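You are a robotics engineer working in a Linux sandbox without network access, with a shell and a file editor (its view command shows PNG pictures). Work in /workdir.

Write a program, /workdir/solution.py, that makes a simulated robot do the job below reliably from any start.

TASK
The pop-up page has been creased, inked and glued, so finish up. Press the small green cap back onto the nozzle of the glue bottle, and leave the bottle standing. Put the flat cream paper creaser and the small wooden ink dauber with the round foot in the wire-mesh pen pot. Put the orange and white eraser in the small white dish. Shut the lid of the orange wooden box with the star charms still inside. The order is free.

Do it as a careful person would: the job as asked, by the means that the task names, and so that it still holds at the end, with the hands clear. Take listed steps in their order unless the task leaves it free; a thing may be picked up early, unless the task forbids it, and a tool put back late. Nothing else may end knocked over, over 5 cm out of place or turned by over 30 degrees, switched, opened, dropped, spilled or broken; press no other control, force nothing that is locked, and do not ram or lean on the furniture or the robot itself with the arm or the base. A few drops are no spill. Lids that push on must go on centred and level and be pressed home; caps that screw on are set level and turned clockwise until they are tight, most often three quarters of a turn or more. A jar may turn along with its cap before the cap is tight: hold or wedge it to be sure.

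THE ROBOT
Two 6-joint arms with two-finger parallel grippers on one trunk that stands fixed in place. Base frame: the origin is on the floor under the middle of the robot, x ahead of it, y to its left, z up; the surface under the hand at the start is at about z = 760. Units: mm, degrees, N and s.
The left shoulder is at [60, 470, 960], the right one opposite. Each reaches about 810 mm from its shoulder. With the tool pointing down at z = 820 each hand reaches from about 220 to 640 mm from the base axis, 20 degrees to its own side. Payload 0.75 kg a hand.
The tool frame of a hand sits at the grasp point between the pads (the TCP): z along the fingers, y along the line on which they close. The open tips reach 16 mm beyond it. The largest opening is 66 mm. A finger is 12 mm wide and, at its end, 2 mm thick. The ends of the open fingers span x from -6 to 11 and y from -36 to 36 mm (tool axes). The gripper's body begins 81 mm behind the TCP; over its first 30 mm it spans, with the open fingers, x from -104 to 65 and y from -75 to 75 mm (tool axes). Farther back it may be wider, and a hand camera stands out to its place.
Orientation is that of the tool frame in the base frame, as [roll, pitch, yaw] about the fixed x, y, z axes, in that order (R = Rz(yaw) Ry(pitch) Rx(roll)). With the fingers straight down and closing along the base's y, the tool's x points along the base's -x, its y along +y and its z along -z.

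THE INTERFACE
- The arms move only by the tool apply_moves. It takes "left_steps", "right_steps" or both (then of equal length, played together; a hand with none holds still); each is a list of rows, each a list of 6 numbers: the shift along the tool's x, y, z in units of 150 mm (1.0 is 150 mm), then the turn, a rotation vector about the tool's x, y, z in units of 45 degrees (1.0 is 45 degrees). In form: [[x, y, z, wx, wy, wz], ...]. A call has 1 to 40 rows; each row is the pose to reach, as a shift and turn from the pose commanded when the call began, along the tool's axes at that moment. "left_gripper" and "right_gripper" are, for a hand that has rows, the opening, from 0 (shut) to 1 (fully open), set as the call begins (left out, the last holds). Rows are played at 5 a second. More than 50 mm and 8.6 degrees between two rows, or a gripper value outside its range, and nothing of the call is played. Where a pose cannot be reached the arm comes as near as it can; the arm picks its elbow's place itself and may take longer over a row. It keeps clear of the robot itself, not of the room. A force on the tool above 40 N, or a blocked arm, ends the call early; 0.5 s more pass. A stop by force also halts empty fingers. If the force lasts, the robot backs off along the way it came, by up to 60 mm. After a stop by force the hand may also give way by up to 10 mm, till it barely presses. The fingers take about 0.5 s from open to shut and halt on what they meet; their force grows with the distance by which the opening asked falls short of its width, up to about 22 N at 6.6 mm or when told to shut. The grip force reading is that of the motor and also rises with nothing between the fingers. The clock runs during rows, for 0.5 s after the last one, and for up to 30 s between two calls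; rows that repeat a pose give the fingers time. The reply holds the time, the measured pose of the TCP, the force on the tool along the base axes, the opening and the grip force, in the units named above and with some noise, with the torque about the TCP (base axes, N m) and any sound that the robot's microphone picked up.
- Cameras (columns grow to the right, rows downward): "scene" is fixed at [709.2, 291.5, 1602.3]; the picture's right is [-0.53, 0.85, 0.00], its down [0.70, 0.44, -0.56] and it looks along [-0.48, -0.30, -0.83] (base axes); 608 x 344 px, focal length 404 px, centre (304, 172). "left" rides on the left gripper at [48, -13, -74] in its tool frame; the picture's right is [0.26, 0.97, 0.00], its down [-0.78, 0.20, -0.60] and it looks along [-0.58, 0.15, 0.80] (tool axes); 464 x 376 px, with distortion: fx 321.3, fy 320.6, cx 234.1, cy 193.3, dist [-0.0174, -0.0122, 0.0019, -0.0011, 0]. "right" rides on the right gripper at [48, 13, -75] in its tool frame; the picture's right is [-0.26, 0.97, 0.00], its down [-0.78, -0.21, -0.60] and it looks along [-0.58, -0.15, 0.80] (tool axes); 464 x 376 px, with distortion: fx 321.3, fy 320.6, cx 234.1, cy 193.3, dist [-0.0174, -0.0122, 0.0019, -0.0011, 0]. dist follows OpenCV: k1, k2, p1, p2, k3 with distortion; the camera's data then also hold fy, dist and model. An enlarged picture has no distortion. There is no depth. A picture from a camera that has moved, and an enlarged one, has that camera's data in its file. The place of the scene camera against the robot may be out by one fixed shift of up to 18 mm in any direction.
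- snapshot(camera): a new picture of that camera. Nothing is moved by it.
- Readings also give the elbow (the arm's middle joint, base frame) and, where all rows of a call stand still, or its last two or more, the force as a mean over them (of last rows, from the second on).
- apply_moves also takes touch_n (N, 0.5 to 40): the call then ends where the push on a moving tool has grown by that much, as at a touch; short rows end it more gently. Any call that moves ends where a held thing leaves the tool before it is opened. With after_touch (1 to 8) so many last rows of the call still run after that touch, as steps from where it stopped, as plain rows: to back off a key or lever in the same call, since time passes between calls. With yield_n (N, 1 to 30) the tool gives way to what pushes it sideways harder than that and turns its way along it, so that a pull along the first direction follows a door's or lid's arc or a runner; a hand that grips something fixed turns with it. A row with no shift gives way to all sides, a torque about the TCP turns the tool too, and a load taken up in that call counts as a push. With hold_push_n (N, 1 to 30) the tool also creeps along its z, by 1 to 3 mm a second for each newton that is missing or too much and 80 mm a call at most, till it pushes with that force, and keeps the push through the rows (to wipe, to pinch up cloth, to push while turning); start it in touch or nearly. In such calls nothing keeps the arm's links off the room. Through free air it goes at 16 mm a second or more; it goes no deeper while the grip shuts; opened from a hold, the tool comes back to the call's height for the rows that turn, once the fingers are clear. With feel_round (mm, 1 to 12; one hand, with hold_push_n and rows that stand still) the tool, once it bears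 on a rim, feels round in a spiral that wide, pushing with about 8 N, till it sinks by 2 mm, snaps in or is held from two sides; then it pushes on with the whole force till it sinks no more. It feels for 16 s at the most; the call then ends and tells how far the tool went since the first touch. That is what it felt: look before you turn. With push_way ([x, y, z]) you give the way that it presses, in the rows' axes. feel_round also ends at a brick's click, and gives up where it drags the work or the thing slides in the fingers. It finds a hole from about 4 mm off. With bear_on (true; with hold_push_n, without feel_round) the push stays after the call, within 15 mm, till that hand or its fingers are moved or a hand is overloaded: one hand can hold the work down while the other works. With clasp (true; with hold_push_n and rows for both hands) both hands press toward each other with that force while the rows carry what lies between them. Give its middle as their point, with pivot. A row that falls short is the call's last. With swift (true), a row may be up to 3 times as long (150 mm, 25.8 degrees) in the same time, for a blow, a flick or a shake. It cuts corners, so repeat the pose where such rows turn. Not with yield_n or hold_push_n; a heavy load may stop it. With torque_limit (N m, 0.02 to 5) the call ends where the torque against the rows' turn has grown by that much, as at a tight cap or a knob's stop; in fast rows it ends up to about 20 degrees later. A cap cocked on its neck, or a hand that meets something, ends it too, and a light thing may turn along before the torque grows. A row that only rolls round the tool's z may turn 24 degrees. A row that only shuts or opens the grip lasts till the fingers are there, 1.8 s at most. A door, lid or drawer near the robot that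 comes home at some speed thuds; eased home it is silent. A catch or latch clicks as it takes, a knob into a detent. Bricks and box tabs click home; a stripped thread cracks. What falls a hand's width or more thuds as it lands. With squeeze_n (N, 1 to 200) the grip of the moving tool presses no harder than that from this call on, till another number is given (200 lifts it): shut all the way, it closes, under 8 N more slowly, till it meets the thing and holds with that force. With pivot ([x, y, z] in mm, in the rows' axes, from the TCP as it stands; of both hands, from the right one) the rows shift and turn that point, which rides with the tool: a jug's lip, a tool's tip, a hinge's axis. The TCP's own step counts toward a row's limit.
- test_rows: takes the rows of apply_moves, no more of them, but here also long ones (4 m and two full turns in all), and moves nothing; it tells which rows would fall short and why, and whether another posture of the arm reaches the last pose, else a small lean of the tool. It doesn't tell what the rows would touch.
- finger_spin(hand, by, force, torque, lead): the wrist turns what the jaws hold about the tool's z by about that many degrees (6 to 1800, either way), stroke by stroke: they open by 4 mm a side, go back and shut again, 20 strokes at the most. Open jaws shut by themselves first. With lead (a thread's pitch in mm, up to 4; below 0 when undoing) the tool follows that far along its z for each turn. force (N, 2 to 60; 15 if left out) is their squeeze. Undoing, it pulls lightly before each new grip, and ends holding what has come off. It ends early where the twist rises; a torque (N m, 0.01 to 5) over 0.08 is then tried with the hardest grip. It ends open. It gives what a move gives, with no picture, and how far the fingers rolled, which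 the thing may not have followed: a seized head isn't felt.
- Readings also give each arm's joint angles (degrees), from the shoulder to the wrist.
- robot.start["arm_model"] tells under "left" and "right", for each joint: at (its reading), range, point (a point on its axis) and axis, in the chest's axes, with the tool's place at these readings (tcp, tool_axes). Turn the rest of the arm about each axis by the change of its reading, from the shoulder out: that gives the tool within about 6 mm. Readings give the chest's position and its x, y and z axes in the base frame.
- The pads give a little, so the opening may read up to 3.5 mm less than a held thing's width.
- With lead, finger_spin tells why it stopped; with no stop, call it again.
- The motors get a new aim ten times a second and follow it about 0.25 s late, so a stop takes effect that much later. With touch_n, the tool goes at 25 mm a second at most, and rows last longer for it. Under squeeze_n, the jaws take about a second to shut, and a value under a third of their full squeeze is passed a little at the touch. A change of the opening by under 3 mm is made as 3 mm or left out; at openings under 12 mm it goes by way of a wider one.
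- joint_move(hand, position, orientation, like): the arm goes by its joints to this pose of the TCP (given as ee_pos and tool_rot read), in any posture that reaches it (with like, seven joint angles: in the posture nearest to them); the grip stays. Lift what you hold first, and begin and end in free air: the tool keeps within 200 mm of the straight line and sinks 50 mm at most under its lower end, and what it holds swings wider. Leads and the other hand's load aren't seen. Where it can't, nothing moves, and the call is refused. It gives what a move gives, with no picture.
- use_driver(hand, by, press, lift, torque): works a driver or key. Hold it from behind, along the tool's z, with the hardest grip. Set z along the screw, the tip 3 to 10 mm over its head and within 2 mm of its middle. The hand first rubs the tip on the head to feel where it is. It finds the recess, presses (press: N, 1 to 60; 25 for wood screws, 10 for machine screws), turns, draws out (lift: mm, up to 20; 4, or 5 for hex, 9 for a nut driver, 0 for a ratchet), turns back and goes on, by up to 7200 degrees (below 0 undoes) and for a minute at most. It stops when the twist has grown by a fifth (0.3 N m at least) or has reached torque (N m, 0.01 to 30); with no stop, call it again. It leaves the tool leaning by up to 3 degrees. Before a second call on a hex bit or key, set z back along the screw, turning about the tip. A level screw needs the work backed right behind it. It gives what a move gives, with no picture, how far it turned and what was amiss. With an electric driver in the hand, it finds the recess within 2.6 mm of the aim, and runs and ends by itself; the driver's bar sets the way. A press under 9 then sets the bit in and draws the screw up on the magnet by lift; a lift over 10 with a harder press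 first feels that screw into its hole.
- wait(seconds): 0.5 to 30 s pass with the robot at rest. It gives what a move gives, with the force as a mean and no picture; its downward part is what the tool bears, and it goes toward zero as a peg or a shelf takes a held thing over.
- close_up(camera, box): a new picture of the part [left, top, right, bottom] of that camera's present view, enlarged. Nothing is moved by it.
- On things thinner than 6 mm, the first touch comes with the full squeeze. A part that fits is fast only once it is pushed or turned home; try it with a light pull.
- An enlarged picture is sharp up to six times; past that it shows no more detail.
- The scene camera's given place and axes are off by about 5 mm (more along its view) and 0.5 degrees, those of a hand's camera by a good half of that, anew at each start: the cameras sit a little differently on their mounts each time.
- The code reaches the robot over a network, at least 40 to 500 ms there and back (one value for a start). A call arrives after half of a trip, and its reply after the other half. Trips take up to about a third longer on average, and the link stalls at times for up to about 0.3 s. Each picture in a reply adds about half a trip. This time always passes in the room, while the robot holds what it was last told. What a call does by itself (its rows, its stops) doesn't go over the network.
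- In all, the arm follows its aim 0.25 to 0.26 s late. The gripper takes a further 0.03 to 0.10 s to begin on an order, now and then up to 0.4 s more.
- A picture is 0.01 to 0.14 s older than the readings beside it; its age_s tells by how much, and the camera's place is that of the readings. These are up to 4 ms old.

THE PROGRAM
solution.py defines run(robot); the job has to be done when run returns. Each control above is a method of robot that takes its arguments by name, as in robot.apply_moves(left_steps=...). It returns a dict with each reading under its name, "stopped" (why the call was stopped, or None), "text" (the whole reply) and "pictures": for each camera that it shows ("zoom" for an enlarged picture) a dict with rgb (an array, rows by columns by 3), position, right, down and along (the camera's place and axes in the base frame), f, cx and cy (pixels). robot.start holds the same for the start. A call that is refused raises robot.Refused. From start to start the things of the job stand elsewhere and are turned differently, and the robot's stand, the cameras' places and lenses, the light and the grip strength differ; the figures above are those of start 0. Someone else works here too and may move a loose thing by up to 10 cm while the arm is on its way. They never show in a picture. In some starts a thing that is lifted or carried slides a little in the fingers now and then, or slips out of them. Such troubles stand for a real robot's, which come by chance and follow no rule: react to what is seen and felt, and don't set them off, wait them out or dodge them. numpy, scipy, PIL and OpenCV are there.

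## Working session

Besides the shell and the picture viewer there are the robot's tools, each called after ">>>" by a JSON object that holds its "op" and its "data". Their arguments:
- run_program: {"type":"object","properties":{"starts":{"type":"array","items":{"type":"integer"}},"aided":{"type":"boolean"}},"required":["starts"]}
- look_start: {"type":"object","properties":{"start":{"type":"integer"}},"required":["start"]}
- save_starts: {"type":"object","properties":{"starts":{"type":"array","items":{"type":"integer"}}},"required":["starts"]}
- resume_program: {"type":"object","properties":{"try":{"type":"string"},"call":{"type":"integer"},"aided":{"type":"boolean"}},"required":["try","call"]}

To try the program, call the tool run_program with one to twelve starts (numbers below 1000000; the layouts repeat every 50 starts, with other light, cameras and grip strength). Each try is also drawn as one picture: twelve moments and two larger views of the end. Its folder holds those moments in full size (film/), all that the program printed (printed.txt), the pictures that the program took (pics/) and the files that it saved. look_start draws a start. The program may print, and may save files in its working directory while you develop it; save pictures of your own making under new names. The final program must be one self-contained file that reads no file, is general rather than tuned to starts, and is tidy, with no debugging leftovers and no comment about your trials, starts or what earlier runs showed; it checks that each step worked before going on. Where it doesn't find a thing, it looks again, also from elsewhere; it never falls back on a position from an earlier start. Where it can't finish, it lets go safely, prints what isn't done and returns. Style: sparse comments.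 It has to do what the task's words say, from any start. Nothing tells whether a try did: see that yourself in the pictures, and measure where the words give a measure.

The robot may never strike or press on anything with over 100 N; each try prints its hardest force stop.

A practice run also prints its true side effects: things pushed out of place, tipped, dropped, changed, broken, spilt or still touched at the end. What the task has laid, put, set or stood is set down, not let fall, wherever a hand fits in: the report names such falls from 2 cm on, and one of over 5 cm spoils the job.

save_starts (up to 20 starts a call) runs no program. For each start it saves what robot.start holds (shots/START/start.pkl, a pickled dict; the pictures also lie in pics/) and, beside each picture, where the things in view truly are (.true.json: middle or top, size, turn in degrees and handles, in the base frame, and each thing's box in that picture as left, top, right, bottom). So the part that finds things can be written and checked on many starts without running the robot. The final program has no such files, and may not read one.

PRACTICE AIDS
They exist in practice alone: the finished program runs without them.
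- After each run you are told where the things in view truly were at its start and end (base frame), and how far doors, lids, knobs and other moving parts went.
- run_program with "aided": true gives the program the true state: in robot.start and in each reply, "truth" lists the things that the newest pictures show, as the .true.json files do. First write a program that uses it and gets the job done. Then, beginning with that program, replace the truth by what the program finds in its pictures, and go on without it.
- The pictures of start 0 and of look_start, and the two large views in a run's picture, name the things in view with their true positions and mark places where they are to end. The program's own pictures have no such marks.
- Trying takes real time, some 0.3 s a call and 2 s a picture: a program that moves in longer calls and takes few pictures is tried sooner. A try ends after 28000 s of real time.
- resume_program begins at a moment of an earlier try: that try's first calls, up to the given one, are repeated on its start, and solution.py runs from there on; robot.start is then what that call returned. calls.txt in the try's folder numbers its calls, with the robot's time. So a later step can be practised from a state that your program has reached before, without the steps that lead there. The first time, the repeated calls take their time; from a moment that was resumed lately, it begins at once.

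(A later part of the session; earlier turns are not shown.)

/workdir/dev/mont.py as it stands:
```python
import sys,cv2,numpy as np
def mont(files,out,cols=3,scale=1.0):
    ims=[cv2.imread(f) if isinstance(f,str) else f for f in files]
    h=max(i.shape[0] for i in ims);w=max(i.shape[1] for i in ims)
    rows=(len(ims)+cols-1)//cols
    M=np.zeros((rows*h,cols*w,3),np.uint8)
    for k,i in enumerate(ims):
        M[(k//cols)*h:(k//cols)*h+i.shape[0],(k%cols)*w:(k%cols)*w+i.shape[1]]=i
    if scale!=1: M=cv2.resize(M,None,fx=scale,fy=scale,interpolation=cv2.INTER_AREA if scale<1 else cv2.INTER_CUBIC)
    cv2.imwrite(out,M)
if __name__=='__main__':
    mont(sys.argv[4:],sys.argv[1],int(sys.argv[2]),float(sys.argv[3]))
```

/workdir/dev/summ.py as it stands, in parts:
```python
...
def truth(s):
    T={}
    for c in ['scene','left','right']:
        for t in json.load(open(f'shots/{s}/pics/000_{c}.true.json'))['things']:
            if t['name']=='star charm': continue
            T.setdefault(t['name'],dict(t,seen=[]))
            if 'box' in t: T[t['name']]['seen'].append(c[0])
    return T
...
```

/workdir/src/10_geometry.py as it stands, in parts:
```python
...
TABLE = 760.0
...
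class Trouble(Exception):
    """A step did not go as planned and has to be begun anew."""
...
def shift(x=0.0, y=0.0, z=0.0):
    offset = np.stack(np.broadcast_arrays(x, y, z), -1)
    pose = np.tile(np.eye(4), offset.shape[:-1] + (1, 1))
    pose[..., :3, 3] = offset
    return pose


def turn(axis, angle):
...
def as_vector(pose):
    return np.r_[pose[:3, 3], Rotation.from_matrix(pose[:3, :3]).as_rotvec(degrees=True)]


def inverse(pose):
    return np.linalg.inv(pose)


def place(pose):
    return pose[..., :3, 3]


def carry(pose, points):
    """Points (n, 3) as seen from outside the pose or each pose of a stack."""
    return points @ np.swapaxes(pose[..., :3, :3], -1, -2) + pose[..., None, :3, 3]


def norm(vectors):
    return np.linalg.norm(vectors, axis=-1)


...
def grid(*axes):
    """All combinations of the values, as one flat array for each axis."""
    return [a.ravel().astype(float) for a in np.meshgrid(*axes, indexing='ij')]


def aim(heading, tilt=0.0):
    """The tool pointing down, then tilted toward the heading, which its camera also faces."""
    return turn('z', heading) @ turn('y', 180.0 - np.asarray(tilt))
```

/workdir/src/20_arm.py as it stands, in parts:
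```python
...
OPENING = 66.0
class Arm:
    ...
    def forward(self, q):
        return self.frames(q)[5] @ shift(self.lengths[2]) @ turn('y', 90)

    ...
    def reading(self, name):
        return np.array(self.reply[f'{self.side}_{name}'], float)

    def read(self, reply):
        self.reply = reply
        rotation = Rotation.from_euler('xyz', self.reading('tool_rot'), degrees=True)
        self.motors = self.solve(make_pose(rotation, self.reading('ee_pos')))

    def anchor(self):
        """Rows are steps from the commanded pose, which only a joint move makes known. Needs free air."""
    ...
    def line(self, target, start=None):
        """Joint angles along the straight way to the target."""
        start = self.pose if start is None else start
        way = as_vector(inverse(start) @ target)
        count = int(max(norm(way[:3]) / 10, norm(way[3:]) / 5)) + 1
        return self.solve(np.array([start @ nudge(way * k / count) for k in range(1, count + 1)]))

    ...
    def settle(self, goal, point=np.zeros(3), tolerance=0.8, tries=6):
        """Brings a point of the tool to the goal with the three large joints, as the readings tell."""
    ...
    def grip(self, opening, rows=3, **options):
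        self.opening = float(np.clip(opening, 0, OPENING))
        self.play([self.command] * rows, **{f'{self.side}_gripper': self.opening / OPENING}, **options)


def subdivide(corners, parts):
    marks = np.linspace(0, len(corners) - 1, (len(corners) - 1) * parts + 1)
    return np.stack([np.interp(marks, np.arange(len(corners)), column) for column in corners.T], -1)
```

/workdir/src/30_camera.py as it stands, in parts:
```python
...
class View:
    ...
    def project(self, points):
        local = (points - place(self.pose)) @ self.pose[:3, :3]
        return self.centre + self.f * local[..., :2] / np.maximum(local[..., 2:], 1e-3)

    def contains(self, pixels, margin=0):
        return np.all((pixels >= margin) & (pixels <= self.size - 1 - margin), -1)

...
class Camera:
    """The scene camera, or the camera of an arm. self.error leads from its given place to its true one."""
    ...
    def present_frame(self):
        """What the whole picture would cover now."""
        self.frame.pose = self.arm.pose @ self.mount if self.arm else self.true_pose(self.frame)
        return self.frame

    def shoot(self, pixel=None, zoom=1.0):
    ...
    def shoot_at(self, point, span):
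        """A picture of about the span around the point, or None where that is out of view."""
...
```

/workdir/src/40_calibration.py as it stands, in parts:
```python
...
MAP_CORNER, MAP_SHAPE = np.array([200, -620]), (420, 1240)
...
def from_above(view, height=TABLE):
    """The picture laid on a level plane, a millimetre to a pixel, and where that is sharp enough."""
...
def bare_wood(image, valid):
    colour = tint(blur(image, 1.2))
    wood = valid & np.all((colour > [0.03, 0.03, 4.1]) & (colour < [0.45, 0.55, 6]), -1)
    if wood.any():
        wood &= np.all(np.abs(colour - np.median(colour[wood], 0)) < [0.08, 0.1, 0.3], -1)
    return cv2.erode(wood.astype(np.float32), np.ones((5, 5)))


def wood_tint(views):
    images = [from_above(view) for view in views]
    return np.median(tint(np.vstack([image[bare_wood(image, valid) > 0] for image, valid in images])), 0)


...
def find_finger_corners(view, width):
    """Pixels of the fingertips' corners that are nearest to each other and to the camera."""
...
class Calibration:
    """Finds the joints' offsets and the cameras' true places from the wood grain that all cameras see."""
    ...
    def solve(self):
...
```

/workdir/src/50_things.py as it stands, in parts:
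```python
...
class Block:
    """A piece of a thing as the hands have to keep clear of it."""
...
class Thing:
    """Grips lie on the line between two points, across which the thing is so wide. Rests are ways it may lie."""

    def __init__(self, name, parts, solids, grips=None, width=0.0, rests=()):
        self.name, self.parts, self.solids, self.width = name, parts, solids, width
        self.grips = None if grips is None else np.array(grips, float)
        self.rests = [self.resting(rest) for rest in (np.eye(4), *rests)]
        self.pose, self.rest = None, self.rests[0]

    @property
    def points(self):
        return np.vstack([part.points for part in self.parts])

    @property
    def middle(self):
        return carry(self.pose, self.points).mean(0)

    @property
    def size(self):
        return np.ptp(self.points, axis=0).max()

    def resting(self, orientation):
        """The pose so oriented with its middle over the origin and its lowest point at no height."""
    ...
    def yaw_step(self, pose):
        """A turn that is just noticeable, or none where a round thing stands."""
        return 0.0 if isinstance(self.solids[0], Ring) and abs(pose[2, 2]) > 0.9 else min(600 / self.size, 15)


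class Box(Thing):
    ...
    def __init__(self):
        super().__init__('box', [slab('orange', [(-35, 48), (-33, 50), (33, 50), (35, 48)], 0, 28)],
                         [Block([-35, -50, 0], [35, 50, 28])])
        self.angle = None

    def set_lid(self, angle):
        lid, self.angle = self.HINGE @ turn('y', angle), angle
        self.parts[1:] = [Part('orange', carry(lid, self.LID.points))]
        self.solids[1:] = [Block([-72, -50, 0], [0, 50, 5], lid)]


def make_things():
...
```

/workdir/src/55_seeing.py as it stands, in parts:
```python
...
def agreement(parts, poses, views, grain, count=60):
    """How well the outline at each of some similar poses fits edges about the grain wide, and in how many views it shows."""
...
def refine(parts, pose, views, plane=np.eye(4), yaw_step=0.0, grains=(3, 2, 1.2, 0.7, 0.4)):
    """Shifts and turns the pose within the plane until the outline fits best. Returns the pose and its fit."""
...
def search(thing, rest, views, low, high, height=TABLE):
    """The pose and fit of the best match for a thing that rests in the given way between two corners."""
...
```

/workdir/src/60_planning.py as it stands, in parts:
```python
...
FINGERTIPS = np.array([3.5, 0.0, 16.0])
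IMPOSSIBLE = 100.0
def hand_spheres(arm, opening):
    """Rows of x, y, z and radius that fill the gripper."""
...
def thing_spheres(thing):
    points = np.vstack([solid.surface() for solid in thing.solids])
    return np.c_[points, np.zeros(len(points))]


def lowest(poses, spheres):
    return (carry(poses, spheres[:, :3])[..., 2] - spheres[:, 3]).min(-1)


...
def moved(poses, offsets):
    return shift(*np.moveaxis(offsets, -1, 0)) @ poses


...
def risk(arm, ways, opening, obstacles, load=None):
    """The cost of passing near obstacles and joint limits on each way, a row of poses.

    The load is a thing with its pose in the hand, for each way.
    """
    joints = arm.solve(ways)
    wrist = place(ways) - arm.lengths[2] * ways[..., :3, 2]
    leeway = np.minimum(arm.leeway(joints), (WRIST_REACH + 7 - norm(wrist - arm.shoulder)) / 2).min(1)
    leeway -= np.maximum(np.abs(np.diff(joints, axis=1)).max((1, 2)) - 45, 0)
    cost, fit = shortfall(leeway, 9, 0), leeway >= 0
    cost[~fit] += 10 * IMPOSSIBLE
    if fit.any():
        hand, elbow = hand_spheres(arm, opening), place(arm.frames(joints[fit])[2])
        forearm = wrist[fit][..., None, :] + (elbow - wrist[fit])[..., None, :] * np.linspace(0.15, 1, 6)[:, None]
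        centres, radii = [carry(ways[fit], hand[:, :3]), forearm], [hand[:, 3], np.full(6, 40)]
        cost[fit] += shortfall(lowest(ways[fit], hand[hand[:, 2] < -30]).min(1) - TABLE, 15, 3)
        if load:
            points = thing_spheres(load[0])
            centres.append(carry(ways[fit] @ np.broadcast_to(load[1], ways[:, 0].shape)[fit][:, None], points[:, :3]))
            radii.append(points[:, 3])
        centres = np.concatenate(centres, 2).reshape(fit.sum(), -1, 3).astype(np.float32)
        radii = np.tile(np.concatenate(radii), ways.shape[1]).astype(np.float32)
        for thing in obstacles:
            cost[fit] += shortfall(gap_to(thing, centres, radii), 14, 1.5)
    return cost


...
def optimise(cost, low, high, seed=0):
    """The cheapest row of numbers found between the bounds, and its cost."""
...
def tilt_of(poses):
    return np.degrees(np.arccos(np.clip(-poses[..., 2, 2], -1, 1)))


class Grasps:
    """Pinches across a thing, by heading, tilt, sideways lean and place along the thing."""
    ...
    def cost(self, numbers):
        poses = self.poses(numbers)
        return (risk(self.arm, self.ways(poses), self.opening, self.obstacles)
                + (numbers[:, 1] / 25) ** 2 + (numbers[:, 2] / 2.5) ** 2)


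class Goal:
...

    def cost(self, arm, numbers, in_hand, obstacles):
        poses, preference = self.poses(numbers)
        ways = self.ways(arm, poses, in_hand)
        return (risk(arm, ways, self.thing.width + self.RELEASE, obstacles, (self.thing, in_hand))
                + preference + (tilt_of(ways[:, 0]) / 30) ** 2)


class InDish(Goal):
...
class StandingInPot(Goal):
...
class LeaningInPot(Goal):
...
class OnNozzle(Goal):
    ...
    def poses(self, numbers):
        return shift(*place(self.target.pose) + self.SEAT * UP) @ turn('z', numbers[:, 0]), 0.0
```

```bash
cd /workdir; cat > src/65_world.py <<'E'
# ---------------------------------------------------------------- the table and what is on it

SEEN = 0.2
WORK_AREA = np.array([[230, -400], [570, 470]])
# Place, heading and tilt of the left hand for looking over the table; the right hand mirrors them.
LOOKOUTS = [(300, 380, 1010, 0, -10), (260, 230, 1020, 0, -5), (270, 70, 1020, -10, 0), (400, 200, 1000, -80, 0),
            (430, 300, 1000, -140, -10), (330, 130, 1000, 30, -20), (360, 330, 990, -40, 15)]
PARKING = (240, 470, 1080, 0, 0)


class World:
    """Knows where the things are, and keeps that up to date from pictures."""

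    def __init__(self, robot, arms):
        self.arms, self.scene = arms, Camera(robot)
        self.things = {thing.name: thing for thing in make_things()}
        self.room = Thing('room', [], [Block([-200, -700, 600], [200, 700, TABLE + 72])])
        self.room.pose = np.eye(4)

    def obstacles(self, *ignored):
        return [thing for thing in (self.room, *self.things.values()) if thing.pose is not None and thing not in ignored]

    def scene_mosaic(self):
        """As few enlarged pictures as cover the work area."""
        frame, views = self.scene.present_frame(), []
        pixels = frame.project(np.transpose(grid(*(np.arange(a + 20, b, 20) for a, b in WORK_AREA.T), [TABLE])))
        pixels, half = pixels[frame.contains(pixels)], frame.size / 6
        middles = np.transpose(grid(*(np.linspace(a, b - a, 25) for a, b in zip(half, frame.size))))
        while len(pixels) > 8:
            covered = np.all(np.abs(pixels - middles[:, None]) < half - 2, -1)
            best = covered.sum(1).argmax()
            views.append(self.scene.shoot(middles[best], 3))
            pixels = pixels[~covered[best]]
        return views

    def hand_views(self, arm, lookouts):
        views = []
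        for lookout in lookouts:
            arm.go_to(*lookout)
            views.append(arm.camera.shoot())
        arm.go_to(*PARKING)
        return views

    def calibrate(self):
        """Returns the pictures that it took."""
        fingertips, hand_views = [], []
        for arm in self.arms:
            arm.anchor()
            arm.go_to(*PARKING)
        scene_views = self.scene_mosaic()
        for arm in self.arms:
            arm.go_to(*LOOKOUTS[0])
            arm.grip(46)
            view = arm.camera.shoot(arm.camera.frame.centre - [0, 43], 2)
            fingertips.append((view, arm.width, find_finger_corners(view, arm.width)))
            arm.grip(OPENING)
            hand_views += self.hand_views(arm, LOOKOUTS)
        if not Calibration(self.arms, scene_views, hand_views, fingertips).solve():
            raise Trouble('the cameras could not be matched to each other')
        views = scene_views + hand_views
        for camera in (self.scene, *(arm.camera for arm in self.arms)):
            camera.wood = wood_tint([view for view in views if view.camera is camera])
        self.mark_clutter(scene_views)
        return views

    def mark_clutter(self, views):
        """The craft things lie beyond the bare strip of the table."""
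        images = [from_above(view) for view in views]
        share = sum(bare_wood(*image).sum(1) for image in images) / (sum(valid.sum(1) for _, valid in images) + 1)
        self.bare = MAP_CORNER[0] + np.flatnonzero(share > 0.25)[[0, -1]]
        self.room.solids += [Block([self.bare[1] + 50, -700, 600], [900, 700, TABLE + 15]),
                             Block([self.bare[1] + 110, -700, 600], [900, 700, TABLE + 65])]

    def identify(self, thing, views, area=WORK_AREA):
        """Whether the thing shows anywhere in the area, in any of the ways it may rest."""
        for rest in thing.rests:
            pose, fit = search(thing, rest, views, *area)
            if fit > SEEN:
                thing.pose, thing.rest, thing.fit = pose, rest, fit
                if isinstance(thing, Box):
                    self.measure_lid(views)
                return True
        return False

    def measure_lid(self, views):
        box, angles = self.things['box'], np.arange(0, 126, 2)
        fits = [agreement([Box.LID], (box.pose @ Box.HINGE @ turn('y', angle))[None], views, 1.5)[0][0] for angle in angles]
        box.set_lid(angles[np.argmax(fits)])

    def track(self, thing, views, wanted):
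        """Whether the pictures show the thing. They replace what is known if it is wanted or has been moved."""
        pose, fit = refine(thing.parts, thing.pose, views, yaw_step=thing.yaw_step(thing.pose))
        if fit < 0.75 * thing.fit and agreement(thing.parts, thing.pose[None], views, 3)[1][0] > 0.4:
            other, other_fit = search(thing, thing.rest, views, thing.middle[:2] - 125, thing.middle[:2] + 125, thing.bottom)
            if other_fit > max(fit + 0.05, 0.55 * thing.fit):
                pose, fit = other, other_fit
        if fit > SEEN and (wanted or (fit > 0.55 * thing.fit and norm(place(pose) - place(thing.pose)) > 8)):
            thing.pose = pose
        return fit > SEEN

    def pictures(self, arm, point, span):
        return [view for view in (self.scene.shoot_at(point, span), arm.camera.shoot_at(point, span)) if view]

    def watch(self, arm, wanted):
        """Looks whether anything has been moved. Returns whether the wanted thing was seen."""
        views = [self.scene.shoot_at(np.r_[WORK_AREA.mean(0), TABLE], 750), *self.pictures(arm, wanted.middle, wanted.size + 90)]
        for thing in self.obstacles(self.room, wanted):
            if thing.loose:
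                self.track(thing, views, False)
        return self.track(wanted, views, True)

    def inspect_load(self, arm):
        """Measures how the held thing has slid between the fingers."""
        thing, plane = arm.load, arm.pose @ turn('x', 90)
        pose = arm.pose @ arm.in_hand
        views = self.pictures(arm, carry(pose, thing.points).mean(0), thing.size + 30)
        before = agreement(thing.parts, pose[None], views, 1.0, 100)[0][0]
        for _ in range(2):
            pose, fit = refine(thing.parts, pose, views, plane, min(400 / thing.size, 12))
        if fit > max(before + 0.03, SEEN):
            arm.in_hand = inverse(arm.pose) @ pose


E
cat > src/70_job.py <<'E'
# ---------------------------------------------------------------- the job

class Hand(Arm):
    """An arm that knows what it holds, and how to move over the table."""

    load = in_hand = None

    def follow(self, path, step=30.0, **options):
        stopped = super().follow(path, step, **options)
        if self.load and self.width < 0.4 * self.load.width:
            self.load = None
            raise Trouble('it slipped out of the fingers')
        if stopped:
            raise Trouble(f'the arm stopped: {stopped}')

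    def lifted(self, poses):
        bottom = lowest(poses, hand_spheres(self, OPENING))
        if self.load:
            bottom = np.minimum(bottom, lowest(poses @ self.in_hand, thing_spheres(self.load)))
        return lifted(self, poses, bottom)

    def travel(self, target):
        """Goes from one pose high over the table to another."""
        path = subdivide(np.array([self.joints, self.solve(target)]), 12)
        raised = self.solve(self.lifted(self.forward(path)))
        raised += 360 * np.round((path - raised) / 360)
        self.follow(np.clip(raised, *(self.limits + self.offsets[:, None] + [-4, 4]).T)[1:], 36)

    def go_to(self, x, y, z, heading, tilt):
        self.travel(shift(x, self.sign * y, z) @ aim(self.sign * heading, tilt))

    def along(self, way, step=20.0):
        self.follow(np.vstack([self.line(end, start) for start, end in zip([self.pose, *way], way)]), step)

    def arrive(self, target, tolerance=0.8):
        self.settle(carry(target, FINGERTIPS[None])[0], FINGERTIPS, tolerance)

    def rise(self):
        self.along([self.lifted(self.pose)])
        self.anchor()


class Job:
    def __init__(self, robot):
        self.robot = robot
        self.arms = [Hand(robot, side) for side in ('left', 'right')]
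        self.world = World(robot, self.arms)
        self.things = self.world.things

    def engage(self, arm):
        """Gets the other arm out of the way."""
        for other in self.arms:
            if other is not arm and abs(other.pose[1, 3]) < PARKING[1] - 30:
                other.go_to(*PARKING)

    def approach(self, arm, target, plan):
        """Brings the hand to the standoff of the planned way, looking before each stage. Returns the way."""
        self.engage(arm)
        way = plan()
        arm.travel(way[-1])
        for last in (False, True):
            seen = self.world.watch(arm, target)
            if arm.load and last:
                self.world.inspect_load(arm)
            before, way = way, plan()
            if last and not seen:
                target.pose = None
                raise Trouble(f'the {target.name} is not where it was')
            if np.abs(as_vector(inverse(before[0]) @ way[0])).max() > 14:
                raise Trouble(f'the {target.name} has been moved')
            arm.along(way[4:5] if last else way[:3:-1])
        return way

    def plan_pick(self, goal, arms):
        """The cheapest arm and grasp from which the goal can be reached, or None."""
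        thing, plans = goal.thing, []
        for arm in arms:
            grasps = Grasps(arm, thing, self.world.obstacles(thing))

            def cost(numbers):
                in_hand = inverse(grasps.poses(numbers[:, :4])) @ thing.pose
                return grasps.cost(numbers[:, :4]) + goal.cost(arm, numbers[:, 4:], in_hand, self.world)

            numbers, total = optimise(cost, grasps.LOW + goal.LOW, grasps.HIGH + goal.HIGH)
            plans.append((total, grasps, numbers[None, :4]))
        total, grasps, numbers = min(plans, key=lambda plan: plan[0])
        return (grasps, numbers) if total < IMPOSSIBLE else None

    def pick(self, grasps, numbers):
        arm, thing = grasps.arm, grasps.thing

        def plan():
            if grasps.cost(numbers)[0] >= IMPOSSIBLE:
                raise Trouble(f'the way to the {thing.name} is no longer free')
            return grasps.ways(grasps.poses(numbers))[0]

        arm.grip(grasps.opening)
        way = self.approach(arm, thing, plan)
        arm.along(way[3:0:-1], 12)
        arm.arrive(way[1])
        arm.along(way[:1], 5)
        arm.arrive(way[0])
        arm.grip(0, rows=5)
        if abs(arm.width - thing.width + 1) > 5:
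            arm.grip(grasps.opening)
            arm.along(way[1:5])
            raise Trouble(f'the fingers missed the {thing.name}')
        in_hand = inverse(arm.pose) @ thing.pose
        ends = carry(in_hand, thing.grips)
        arm.load, arm.in_hand = thing, shift(y=-np.interp(numbers[0, 3], [0, 1], ends[:, 1])) @ in_hand
        thing.pose = None
        arm.along(way[1:])
        return arm

    def put(self, arm, goal):
        thing = arm.load

        def cost(numbers):
            return goal.cost(arm, numbers, arm.in_hand, self.world)

        def plan():
            if cost(numbers[None])[0] >= IMPOSSIBLE:
                raise Trouble(f'there is no room for the {thing.name}')
            return goal.ways(arm, goal.poses(numbers[None])[0], arm.in_hand)[0]

        numbers, _ = optimise(cost, goal.LOW, goal.HIGH)
        way = self.approach(arm, goal.target, plan)
        arm.arrive(way[4])
        goal.insert(arm, way, self.world)
        thing.pose, thing.loose, arm.load = arm.pose @ arm.in_hand, False, None
        arm.grip(arm.width + goal.RELEASE, rows=5)
        arm.along(way[1:5], 10)
        return way


E
python - <<'E'
p='/workdir/src/50_things.py'; s=open(p).read()
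s=s.replace("        self.pose, self.rest = None, self.rests[0]\n","        self.pose, self.rest, self.fit, self.loose = None, self.rests[0], 0.0, True\n")
s=s.replace('''    @property
    def size(self):''','''    @property
    def bottom(self):
        return self.pose[2, 3] - self.rest[2, 3]

    @property
    def size(self):''')
s=s.replace("        self.angle = None\n","        self.set_lid(110)\n")
open(p,'w').write(s)
p='/workdir/src/60_planning.py'; s=open(p).read()
s=s.replace('''    def cost(self, arm, numbers, in_hand, obstacles):
        poses, preference = self.poses(numbers)
        ways = self.ways(arm, poses, in_hand)
        return (risk(arm, ways, self.thing.width + self.RELEASE, obstacles, (self.thing, in_hand))
                + preference + (tilt_of(ways[:, 0]) / 30) ** 2)
''','''    def cost(self, arm, numbers, in_hand, world):
        poses, preference = self.poses(numbers)
        ways = self.ways(arm, poses, in_hand)
        return (risk(arm, ways, self.thing.width + self.RELEASE, self.obstacles(world), (self.thing, in_hand))
                + preference + (tilt_of(ways[:, 0]) / 30) ** 2)

    def obstacles(self, world):
        return world.obstacles(self.thing)

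    def insert(self, arm, way, world):
        arm.along(way[3:0:-1], 10)
        arm.arrive(way[1], 1.2)
        arm.along(way[:1], 5)
''')
s=s.replace('''turn('z', numbers[:, 0]), 0.0
''','''turn('z', numbers[:, 0]), 0.0

    def obstacles(self, world):
        return world.obstacles(self.thing, self.target)
''')
s=s.replace("risk(self.arm, self.ways(poses), self.opening, self.obstacles)","risk(self.arm, self.ways(poses), self.opening, self.obstacles, (self.thing, inverse(poses) @ self.thing.pose))")
s=s.replace("radii.append(points[:, 3])","radii.append(points[:, 3] - 2)")
open(p,'w').write(s)
E
cat > dev/exp8.py <<'E'
import pickle
np.set_printoptions(suppress=True, precision=1, linewidth=190)
def say(arm, tag):
    r = arm.reply
    snd = [l for l in r['text'].split('\n') if 'sound' in l.lower() or 'hear' in l.lower()]
    print(tag, 't%.0f' % r['time_s'], 'tip', carry(arm.pose, FINGERTIPS[None])[0], 'F', arm.reading('wrist_force'), 'w', arm.width, snd)
def run(robot):
    job = Job(robot); W = job.world; T = job.things
    views = W.calibrate(); print('bare', W.bare)
    for t in T.values():
        W.identify(t, views); print(t.name, place(t.pose), '%.2f' % t.fit, getattr(t, 'angle', ''))
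    for goal in (InDish(T['eraser'], T['dish']), StandingInPot(T['dauber'], T['pot']), LeaningInPot(T['creaser'], T['pot'])):
        plan = job.plan_pick(goal, job.arms); print(goal.thing.name, plan[0].arm.side, plan[1])
        arm = job.pick(*plan); say(arm, 'picked'); h = arm.in_hand
        way = job.put(arm, goal); say(arm, 'put'); print('slid', as_vector(inverse(h) @ arm.in_hand), 'at', place(goal.thing.pose))
        W.pictures(arm, goal.target.middle, 200)
        arm.along(way[5:])
    for a in job.arms: a.go_to(*PARKING)
E
cat dev/build.sh; dev/build.sh dev/exp8.py; python -c "import solution"
```

```text
#!/bin/sh
cd /workdir; cat src/*.py "$@" > solution.py; python3 -c "import ast;ast.parse(open('solution.py').read())"
```

>>> {"op": "run_program", "data": {"starts": [0], "aided": true}}

```text
start 0: the program crashed; ended at 122 s after 56 calls; force stops 0; side effects: none; picture: runs/014_start0/film.png
truly, at the start (base frame, mm): eraser middle [265.0, -47.0, 766.0], turned 70.0 degrees; trinket dish middle [322.0, 101.0, 773.0], turned -77.0 degrees; glue bottle middle [470.0, -72.0, 845.0], turned -3.0 degrees; ink dauber middle [463.0, 288.0, 795.0], turned -168.0 degrees; pen pot middle [448.0, 100.0, 809.0], turned -99.0 degrees; trinket box lid middle [480.0, -180.0, 821.0], turned to 110.0 degrees (shut 0.0, open 110.0); bone folder middle [303.0, 305.0, 763.0], turned 150.0 degrees; star charm middle [422.0, -152.0, 765.0], turned -81.0 degrees; wooden trinket box middle [430.0, -180.0, 774.0], turned -90.0 degrees; star charm middle [439.0, -181.0, 765.0], turned -61.0 degrees; star charm middle [423.0, -210.0, 765.0], turned -41.0 degrees; glue cap middle [450.0, 20.0, 771.0], turned -90.0 degrees; kelp sticker middle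 [543.0, -104.0, 774.0], its own corners [[529.0, -75.0, 774.0], [529.0, -132.0, 774.0], [557.0, -132.0, 774.0], [557.0, -75.0, 774.0]], 100% lying open; sailing boat chipboard shape middle [548.0, 83.0, 775.0], turned -90.0 degrees; fair winds sticker middle [576.0, -104.0, 774.0], its own corners [[564.0, -75.0, 774.0], [564.0, -132.0, 774.0], [588.0, -132.0, 774.0], [588.0, -75.0, 774.0]], 100% lying open; seahorse chipboard shape middle [560.0, 149.0, 775.0], turned -90.0 degrees
truly, at the end (base frame, mm): eraser middle [293.0, -102.0, 766.0], turned 71.0 degrees; trinket dish middle [322.0, 101.0, 773.0], turned -77.0 degrees; glue bottle middle [470.0, -72.0, 845.0], turned -3.0 degrees; ink dauber middle [463.0, 288.0, 795.0], turned -168.0 degrees; pen pot middle [448.0, 100.0, 809.0], turned -99.0 degrees; trinket box lid middle [480.0, -180.0, 821.0], turned to 110.0 degrees (shut 0.0, open 110.0); bone folder middle [303.0, 305.0, 763.0], turned 150.0 degrees; glue cap middle [450.0, 20.0, 771.0], turned -90.0 degrees; wooden trinket box middle [430.0, -180.0, 774.0], turned -90.0 degrees; star charm middle [439.0, -181.0, 765.0], turned -61.0 degrees; star charm middle [423.0, -210.0, 765.0], turned -41.0 degrees; kelp sticker middle [543.0, -104.0, 774.0], its own corners [[529.0, -75.0, 774.0], [529.0, -132.0, 774.0], [557.0, -132.0, 774.0], [557.0, -75.0, 774.0]], 100% lying open; kelp chipboard shape middle [550.0, 40.0, 775.0], turned -90.0 degrees; starfish sticker middle [571.0, -42.0, 774.0], its own corners [[551.0, -16.0, 774.0], [551.0, -68.0, 774.0], [601.0, -68.0, 774.0], [601.0, -16.0, 774.0]], 100% lying open; sailing boat chipboard shape middle [548.0, 83.0, 775.0], turned -90.0 degrees; fair winds sticker middle [576.0, -104.0, 774.0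], its own corners [[564.0, -75.0, 774.0], [564.0, -132.0, 774.0], [588.0, -132.0, 774.0], [588.0, -75.0, 774.0]], 100% lying open
truly, parts that move: trinket box lid turns from 0 (shut) to 110 (open) degrees: 110 at the start, 110 to 110 on the way, 110 at the end; journal cover turns from 0 (shut) to 190 (open) degrees: -0 at the start, -0 to -0 on the way, -0 at the end; first journal insert turns from 0 (shut) to 180 (open) degrees: -0 at the start, -0 to -0 on the way, -0 at the end; second journal insert turns from 0 (shut) to 175 (open) degrees: -0 at the start, -0 to -0 on the way, -0 at the end; third journal insert turns from 0 (shut) to 160 (open) degrees: -0 at the start, -0 to -0 on the way, -0 at the end; stapler arm turns from 0 (shut) to 7 (open) degrees: -0 at the start, -0 to -0 on the way, -0 at the end
bare [238 613]
cap [456.   15.9 760. ] 0.40 
bottle [475.7 -77.5 760. ] 0.40 
dauber [468.9 284.  760. ] 0.40 
pot [453.5  95.5 760. ] 0.53 
dish [327.5  97.1 760. ] 0.68 
eraser [270. -51. 760.] 0.46 
creaser [306.9 302.2 760. ] 0.73 
box [ 435.7 -185.4  760. ] 0.48 110
eraser left [[-152.2   -4.4    0.1    0.8]]
Traceback (most recent call last):
  File "solution.py", line 1243, in run
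    arm = job.pick(*plan); say(arm, 'picked'); h = arm.in_hand
  File "solution.py", line 1192, in pick
    way = self.approach(arm, thing, plan)
  File "solution.py", line 1159, in approach
    before, way = way, plan()
                       ~~~~^^
  File "solution.py", line 1188, in plan
    raise Trouble(f'the way to the {thing.name} is no longer free')
<run_path>.Trouble: the way to the eraser is no longer free
```

```bash
cd /workdir; python - <<'E'
p='/workdir/src/65_world.py'; s=open(p).read()
s=s.replace('''        images = [from_above(view) for view in views]
        share = sum(bare_wood(*image).sum(1) for image in images) / (sum(valid.sum(1) for _, valid in images) + 1)
''','''        images, middle = [from_above(view) for view in views], np.abs(MAP_CORNER[1] + np.arange(MAP_SHAPE[1])) < 250
        share = sum(bare_wood(*image) @ middle for image in images) / (sum(1.0 * valid @ middle for _, valid in images) + 1)
''')
open(p,'w').write(s)
p='/workdir/src/70_job.py'; s=open(p).read()
s=s.rstrip()+'''

    def find(self, thing):
        """Looks for a thing with the scene camera, then also from above with each hand."""
        for arm in self.arms:
            arm.go_to(*PARKING)
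        views = self.world.scene_mosaic()
        for arm in self.arms:
            views += self.world.hand_views(arm, LOOKOUTS[1:5])
        if not self.world.identify(thing, views):
            raise Trouble(f'the {thing.name} is nowhere to be seen')

    def transfer(self, goal):
        thing = goal.thing
        for needed in (goal.target, thing):
            if needed.pose is None and not any(arm.load is needed for arm in self.arms):
                self.find(needed)
        arm = next((arm for arm in self.arms if arm.load is thing), None)
        if arm is None:
            plan = self.plan_pick(goal, self.arms)
            if plan is None:
                raise Trouble(f'no hand can bring the {thing.name} to the {goal.target.name}')
            arm = self.pick(*plan)
        way = self.put(arm, goal)
        arm.along(way[5:])

    def attempt(self, step, *arguments):
        for _ in range(6):
            try:
                step(*arguments)
                return True
            except Trouble as trouble:
                print(f'Trying again: {trouble}.')
                for arm in self.arms:
                    arm.rise()
        return False


'''
s=s.replace('''        self.along([self.lifted(self.pose)])
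''','''        if self.lifted(self.pose)[2, 3] > self.pose[2, 3] + 5:
            self.along([self.lifted(self.pose)])
''')
open(p,'w').write(s)
E
cat > dev/trace.py <<'E'

# dev only: tracing
import pickle
np.set_printoptions(suppress=True, precision=1, linewidth=190)
_log = open('trace.txt', 'w')
def log(*a): print(*a, file=_log, flush=True)
class Spy:
    def __init__(self, robot): self.robot = robot; self.start = robot.start; self.n = 0; self.last = robot.start; self.Refused = robot.Refused; self.truth = {}
    def __getattr__(self, name):
        def call(**k):
            r = getattr(self.robot, name)(**k); self.n += 1
            for t in r.get('truth') or []: self.truth[t['name']] = t
            if name != 'close_up':
                self.last = r
                extra = [l for l in r['text'].split('\n') if l and not any(l.startswith(p) for p in ('left_', 'right_', 'time_s', 'chest', 'truth'))]
                if r['stopped'] or any('ound' in l for l in extra): log('   call', self.n, name, r['stopped'], extra)
            return r
        return call
def say(arm, tag):
    r = arm.reply
    log('#%d' % arm.robot.n, tag, 't%.0f' % r['time_s'], arm.side, 'tip', carry(arm.pose, FINGERTIPS[None])[0], 'F', arm.reading('wrist_force'), 'w', arm.width)
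def wrap(cls, name, after):
    f = getattr(cls, name)
    def g(self, *a, **k):
        r = f(self, *a, **k); after(self, r, *a); return r
    setattr(cls, name, g)
wrap(World, 'identify', lambda W, r, t, *a: log('identify', t.name, r, None if t.pose is None else place(t.pose), '%.2f' % t.fit, getattr(t, 'angle', '')))
wrap(World, 'calibrate', lambda W, r: log('calibrated; bare', W.bare, 'call', W.arms[0].robot.n))
wrap(Job, 'plan_pick', lambda J, r, goal, *a: log('plan', goal.thing.name, r and (r[0].arm.side, r[1])))
wrap(Job, 'pick', lambda J, arm, *a: say(arm, 'picked'))
wrap(Job, 'put', lambda J, r, arm, goal: (say(arm, 'put'), log('   at', place(goal.thing.pose), 'tilt %.0f' % tilt_of(r[0]))))
wrap(Hand, 'grip', lambda arm, r, *a: say(arm, 'grip %.0f' % a[0]))
_track = World.track
def track(self, t, views, wanted):
    p = t.pose; r = _track(self, t, views, wanted); d = place(t.pose) - place(p)
    if wanted or d.any(): log('   track', t.name, r, d, 'fit %.2f/%.2f' % (agreement(t.parts, t.pose[None], views, 1.0, 100)[0][0], t.fit), len(views), 'call', self.arms[0].robot.n)
    return r
World.track = track
_insp = World.inspect_load
def insp(self, arm):
    h = arm.in_hand; _insp(self, arm); log('   slid', as_vector(inverse(h) @ arm.in_hand), 'call', arm.robot.n)
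World.inspect_load = insp
E
cat > dev/exp8.py <<'E'
def run(robot):
    job = Job(Spy(robot)); W = job.world; T = job.things
    views = W.calibrate()
    for t in T.values(): W.identify(t, views)
    for goal in (InDish(T['eraser'], T['dish']), StandingInPot(T['dauber'], T['pot']), LeaningInPot(T['creaser'], T['pot'])):
        job.attempt(job.transfer, goal)
    for a in job.arms: a.go_to(*PARKING)
    W.scene.shoot_at(T['pot'].middle, 300)
E
dev/build.sh dev/trace.py dev/exp8.py; python -c "import solution"; rm -f trace.txt
```

```text
(no output)
```

>>> {"op": "run_program", "data": {"starts": [0], "aided": true}}

```text
start 0: the program ran to its end; ended at 669 s after 368 calls; force stops 0; side effects: none; picture: runs/015_start0/film.png
truly, at the start (base frame, mm): eraser middle [265.0, -47.0, 766.0], turned 70.0 degrees; trinket dish middle [322.0, 101.0, 773.0], turned -77.0 degrees; glue bottle middle [470.0, -72.0, 845.0], turned -3.0 degrees; ink dauber middle [463.0, 288.0, 795.0], turned -168.0 degrees; pen pot middle [448.0, 100.0, 809.0], turned -99.0 degrees; trinket box lid middle [480.0, -180.0, 821.0], turned to 110.0 degrees (shut 0.0, open 110.0); bone folder middle [303.0, 305.0, 763.0], turned 150.0 degrees; star charm middle [422.0, -152.0, 765.0], turned -81.0 degrees; wooden trinket box middle [430.0, -180.0, 774.0], turned -90.0 degrees; star charm middle [439.0, -181.0, 765.0], turned -61.0 degrees; star charm middle [423.0, -210.0, 765.0], turned -41.0 degrees; glue cap middle [450.0, 20.0, 771.0], turned -90.0 degrees; kelp sticker middle [543.0, -104.0, 774.0], its own corners [[529.0, -75.0, 774.0], [529.0, -132.0, 774.0], [557.0, -132.0, 774.0], [557.0, -75.0, 774.0]], 100% lying open; sailing boat chipboard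 shape middle [548.0, 83.0, 775.0], turned -90.0 degrees; fair winds sticker middle [576.0, -104.0, 774.0], its own corners [[564.0, -75.0, 774.0], [564.0, -132.0, 774.0], [588.0, -132.0, 774.0], [588.0, -75.0, 774.0]], 100% lying open; seahorse chipboard shape middle [560.0, 149.0, 775.0], turned -90.0 degrees
truly, at the end (base frame, mm): eraser middle [322.0, 100.0, 771.0], turned 2.0 degrees; trinket dish middle [322.0, 101.0, 773.0], turned -77.0 degrees; glue bottle middle [470.0, -72.0, 845.0], turned -3.0 degrees; ink dauber middle [463.0, 288.0, 795.0], turned -168.0 degrees; pen pot middle [448.0, 100.0, 809.0], turned -99.0 degrees; trinket box lid middle [480.0, -180.0, 821.0], turned to 110.0 degrees (shut 0.0, open 110.0); bone folder middle [447.0, 91.0, 826.0], turned 89.0 degrees; star charm middle [423.0, -210.0, 765.0], turned -41.0 degrees
truly, parts that move: trinket box lid turns from 0 (shut) to 110 (open) degrees: 110 at the start, 110 to 110 on the way, 110 at the end; journal cover turns from 0 (shut) to 190 (open) degrees: -0 at the start, -0 to -0 on the way, -0 at the end; first journal insert turns from 0 (shut) to 180 (open) degrees: -0 at the start, -0 to -0 on the way, -0 at the end; second journal insert turns from 0 (shut) to 175 (open) degrees: -0 at the start, -0 to -0 on the way, -0 at the end; third journal insert turns from 0 (shut) to 160 (open) degrees: -0 at the start, -0 to -0 on the way, -0 at the end; stapler arm turns from 0 (shut) to 7 (open) degrees: -0 at the start, -0 to -0 on the way, -0 at the end
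Trying again: the dauber is not where it was.
Trying again: the dauber is not where it was.
Trying again: the dauber is not where it was.
Trying again: the dauber is not where it was.
Trying again: the dauber is not where it was.
Trying again: the dauber is not where it was.
Trying again: it slipped out of the fingers.
```

```bash
cd /workdir; cat runs/015_start0/trace.txt
```

```text
#11 grip 46 t14 left tip [294.2 380.5 994.3] F [-9.6  3.9 -5.3] w 46.1
#13 grip 66 t16 left tip [294.8 379.9 994.2] F [-10.4   4.3  -4.8] w 65.9
#30 grip 46 t48 right tip [ 294.4 -379.6  994.1] F [-8.3 -2.8 -1.5] w 46.1
#32 grip 66 t50 right tip [ 294.7 -379.3  994.1] F [-9.4 -2.8 -4.4] w 65.9
calibrated; bare [238 495] call 47
identify cap True [456.1  15.8 760. ] 0.41 
identify bottle True [475.5 -77.5 760. ] 0.40 
identify dauber True [468.7 283.8 760. ] 0.41 
identify pot True [453.3  95.3 760. ] 0.53 
identify dish True [327.3  96.8 760. ] 0.69 
identify eraser True [269.9 -51.2 760. ] 0.45 
identify creaser True [307.1 301.7 760. ] 0.74 
identify box True [ 435.6 -185.4  760. ] 0.47 110
plan eraser ('left', array([[-159.4,   -3.7,    0. ,    1. ]]))
#48 grip 42 t110 left tip [ 244.2  465.2 1068.4] F [ 1.8 -1.7  0. ] w 42.1
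   track eraser True [-0.9  0.5  0. ] fit 0.44/0.45 3 call 52
   track eraser True [0.2 0.7 0. ] fit 0.31/0.45 3 call 56
#71 grip 0 t139 left tip [269.9 -44.6 759.6] F [-6.7 17.3  2.9] w 20.9
#72 picked t142 left tip [271.8 -42.  949.8] F [-13.3  28.8  -9.3] w 20.9
   track dish True [ 0.  -0.2  0. ] fit 0.62/0.69 3 call 76
   track dish True [0.2 0.4 0. ] fit 0.45/0.69 3 call 80
   slid [ 0.  0. -0.  0.  0.  0.] call 82
#92 grip 33 t167 left tip [333.   98.1 763.8] F [-1.1  2.6  8.9] w 33.1
#93 put t169 left tip [331.9  97.8 802.9] F [-1.6  3.3 -9.4] w 33.1
   at [327.9  97.4 766.7] tilt 3
plan dauber ('left', array([[-106.4,    9.7,    0.5,    0.9]]))
#95 grip 43 t176 left tip [332.8  97.9 956. ] F [ 3.2 -3.9 -4.6] w 42.8
   track dauber True [ 0.1 -0.4  0. ] fit 0.23/0.41 3 call 99
   track dauber False [0. 0. 0.] fit 0.18/0.41 3 call 103
identify dauber True [468.7 283.6 760. ] 0.35 
plan dauber ('left', array([[-106.4,    9.7,    0.5,    0.9]]))
#130 grip 43 t242 left tip [ 233.6  469.7 1063.5] F [ 3.4  0.6 -0.4] w 42.8
   track dauber True [ 0.3 -0.   0. ] fit 0.20/0.35 3 call 134
   track dauber False [0. 0. 0.] fit 0.17/0.35 3 call 138
identify dauber True [468.7 283.6 760. ] 0.35 
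plan dauber ('left', array([[-106.4,    9.7,    0.5,    0.9]]))
#165 grip 43 t308 left tip [ 233.4  470.  1063.4] F [ 3.6 -0.1 -0.1] w 42.8
   track dauber True [ 0.1 -0.2  0. ] fit 0.20/0.35 3 call 169
   track dauber False [0. 0. 0.] fit 0.18/0.35 3 call 173
identify dauber True [468.5 283.8 760. ] 0.34 
plan dauber ('left', array([[-106.4,    9.7,    0.5,    0.9]]))
#200 grip 43 t374 left tip [ 234.   469.9 1063.9] F [3.2 0.2 0.4] w 42.8
   track dauber True [ 0.3 -0.2  0. ] fit 0.22/0.34 3 call 204
   track dauber False [0. 0. 0.] fit 0.16/0.34 3 call 208
identify dauber True [468.7 283.6 760. ] 0.35 
plan dauber ('left', array([[-106.4,    9.7,    0.5,    0.9]]))
#235 grip 43 t440 left tip [ 233.5  470.2 1063.2] F [2.8 0.2 0.5] w 42.8
   track dauber True [ 0.3 -0.2  0. ] fit 0.20/0.35 3 call 239
   track dauber False [0. 0. 0.] fit 0.17/0.35 3 call 243
identify dauber True [468.7 283.8 760. ] 0.36 
plan dauber ('left', array([[-106.4,    9.7,    0.5,    0.9]]))
#270 grip 43 t506 left tip [ 233.1  470.  1063. ] F [ 4.4 -1.   1.1] w 42.8
   track dauber True [ 0.2 -0.3  0. ] fit 0.21/0.36 3 call 274
   track dauber False [0. 0. 0.] fit 0.18/0.36 3 call 278
plan creaser ('left', array([[180. , -28.3,   0.5,   0. ]]))
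#280 grip 40 t523 left tip [471.4 292.6 957. ] F [-4.3  1.  -8.4] w 40.0
   track creaser True [0.6 0.1 0. ] fit 0.53/0.74 3 call 284
   track creaser True [ 0.1 -0.7  0. ] fit 0.58/0.74 2 call 287
#299 grip 0 t548 left tip [343.8 279.6 762.8] F [11.1 -5.9 -0.6] w 14.8
   call 300 apply_moves stopped in row 3 (left hand): the held thing left the tool; the commanded pose is now the measured one ["left joints allow a turn about the tool's z of: [170.0, -170.0]", 'stopped in row 3 (left hand): the held thing left the tool; the commanded pose is now the measured one']
identify creaser True [298.4 294.3 760. ] 0.75 
plan creaser ('left', array([[152.2, -25.4,  -0.1,   0.1]]))
#328 grip 40 t608 left tip [ 233.3  470.2 1064.3] F [ 4.3 -0.7  2.8] w 40.0
   track creaser True [0.6 0.1 0. ] fit 0.58/0.75 3 call 332
   track creaser True [-0.7 -0.2  0. ] fit 0.54/0.75 2 call 335
#347 grip 0 t631 left tip [331.7 277.5 762.9] F [11.6 -7.6 -2.9] w 15.1
#348 picked t634 left tip [352.5 268.  956.9] F [ -2.6   1.6 -10. ] w 15.1
   track pot True [ 0.2 -0.1  0. ] fit 0.50/0.53 2 call 351
   track pot True [-0.   0.1  0. ] fit 0.46/0.53 2 call 354
   slid [ 0.  0.  0.  0. -0. -0.] call 355
#363 grip 27 t657 left tip [453.   70.3 866.1] F [ 4.6 -2.9  0.9] w 27.4
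#364 put t661 left tip [453.5  20.1 972.2] F [-18.9  14.7  -4.8] w 27.4
   at [453.   83.4 831.6] tilt 40
```

```bash
cd /workdir; ls runs/015_start0/pics | tr '\n' ' ' | cut -c1-300; echo; python dev/mont.py dev/m.png 3 0.9 runs/015_start0/pics/{098,099,102,103,287,354,355,368}_zoom.png; sed -n '296,302p' runs/015_start0/calls.txt | cut -c1-200
```

```text
000_left.json 000_left.png 000_right.json 000_right.png 000_scene.json 000_scene.png 006_zoom.json 006_zoom.png 007_zoom.json 007_zoom.png 008_zoom.json 008_zoom.png 009_zoom.json 009_zoom.png 010_zoom.json 010_zoom.png 014_zoom.json 014_zoom.png 018_zoom.json 018_zoom.png 020_zoom.json 020_zoom.png

296 544.0 s apply_moves
297 545.0 s apply_moves
298 546.0 s apply_moves
299 547.9 s apply_moves
300 549.9 s apply_moves
301 552.7 s apply_moves
302 553.7 s joint_move[ WARN:0@0.023] global loadsave.cpp:275 findDecoder imread_('runs/015_start0/pics/102_zoom.png'): can't open/read file: check file path/integrity
[ WARN:0@0.023] global loadsave.cpp:275 findDecoder imread_('runs/015_start0/pics/103_zoom.png'): can't open/read file: check file path/integrity
[ WARN:0@0.030] global loadsave.cpp:275 findDecoder imread_('runs/015_start0/pics/354_zoom.png'): can't open/read file: check file path/integrity
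[ WARN:0@0.036] global loadsave.cpp:275 findDecoder imread_('runs/015_start0/pics/368_zoom.png'): can't open/read file: check file path/integrity
Traceback (most recent call last):
  File "/workdir/dev/mont.py", line 12, in <module>
    mont(sys.argv[4:],sys.argv[1],int(sys.argv[2]),float(sys.argv[3]))
    ~~~~^^^^^^^^^^^^^^^^^^^^^^^^^^^^^^^^^^^^^^^^^^^^^^^^^^^^^^^^^^^^^^
  File "/workdir/dev/mont.py", line 4, in mont
    h=max(i.shape[0] for i in ims);w=max(i.shape[1] for i in ims)
  File "/workdir/dev/mont.py", line 4, in <genexpr>
    h=max(i.shape[0] for i in ims);w=max(i.shape[1] for i in ims)
          ^^^^^^^
AttributeError: 'NoneType' object has no attribute 'shape'
```

View /workdir/dev/m.png

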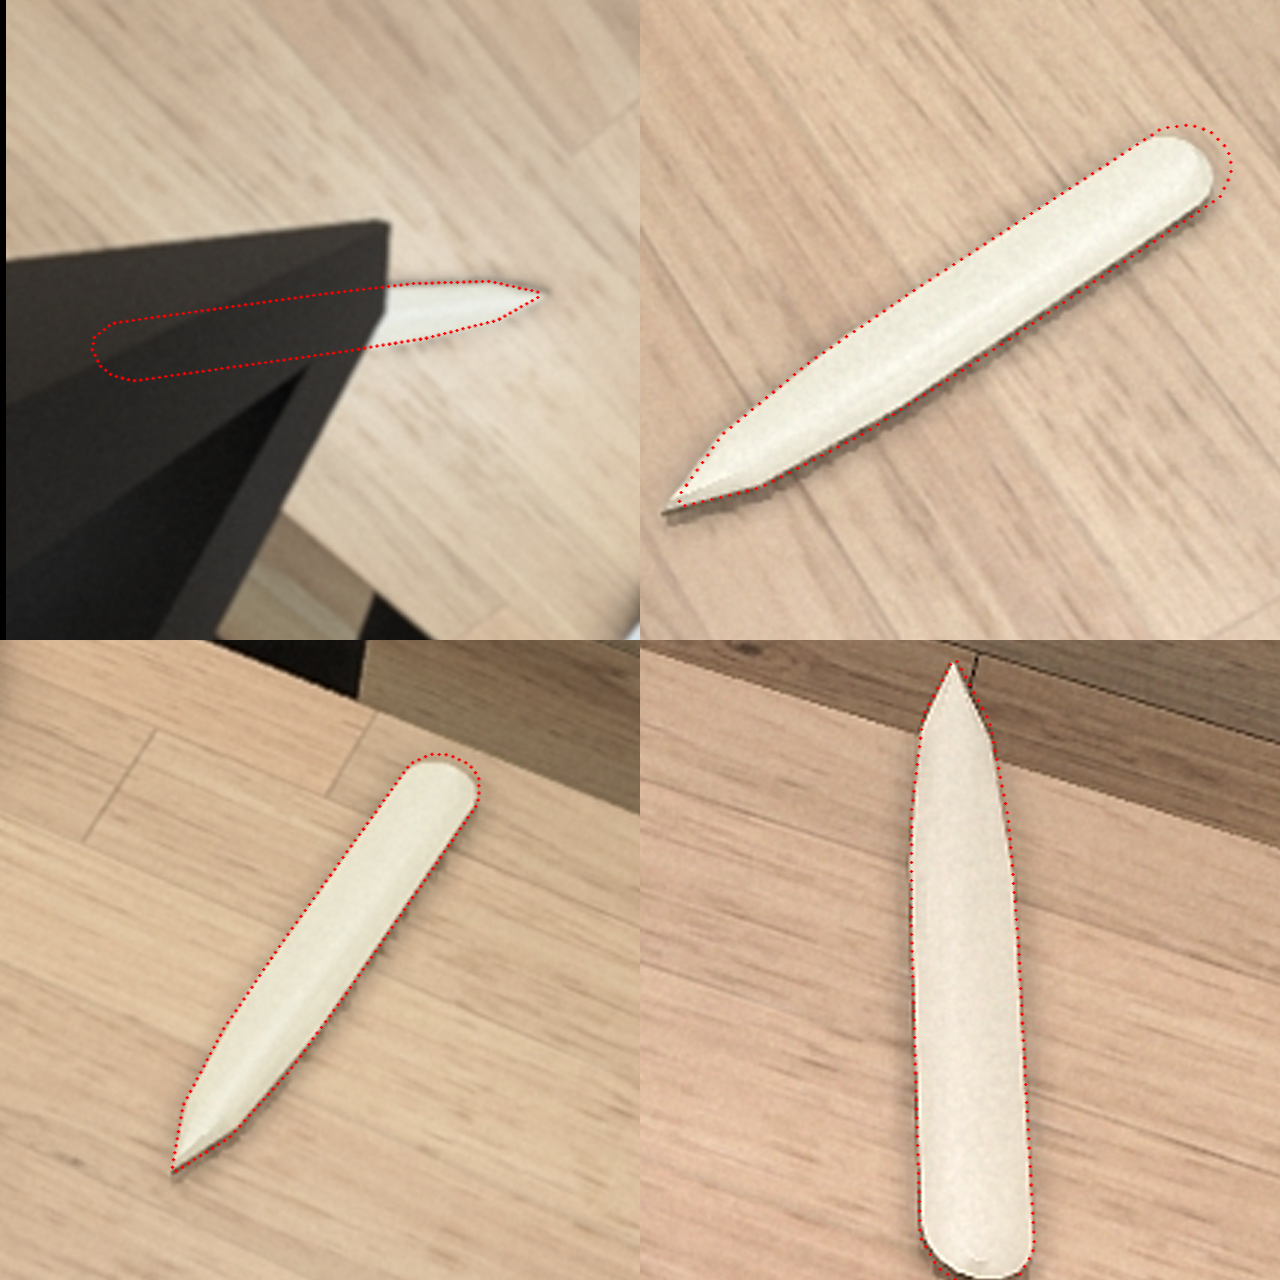

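```bash
cd /workdir; ls runs/015_start0/pics/*.png | xargs -n1 basename | sed 's/_zoom.png//' | tr '\n' ' '; du -sh runs; df -h /workdir | tail -1
```

```text
000_left.png 000_right.png 000_scene.png 006 007 008 009 010 014 018 020 023 025 028 031 033 038 042 044 047 049 052 055 057 063 064 065 068 069 070 091 092 093 096 097 098 099 100 117 118 120 122 123 124 129 130 131 132 133 135 137 140 142 146 148 150 152 157 158 159 162 163 164 168 169 170 171 172 175 177 179 181 185 187 189 191 196 197 198 200 201 202 207 208 209 210 211 213 215 217 220 223 225 228 230 235 236 237 239 240 241 245 246 247 248 249 251 254 256 258 261 264 266 268 273 274 275 277 278 279 283 284 285 286 287 289 291 294 296 299 301 303 305 310 311 312 314 315 316 320 322 323 325 326 345 346 347 348 349 351 353 355 357 360 362 365 367 371 372 373 375 376 392 393 395 396 397 411 676M	runs
/dev/vda        252G  2.1G   80G   3% /
```

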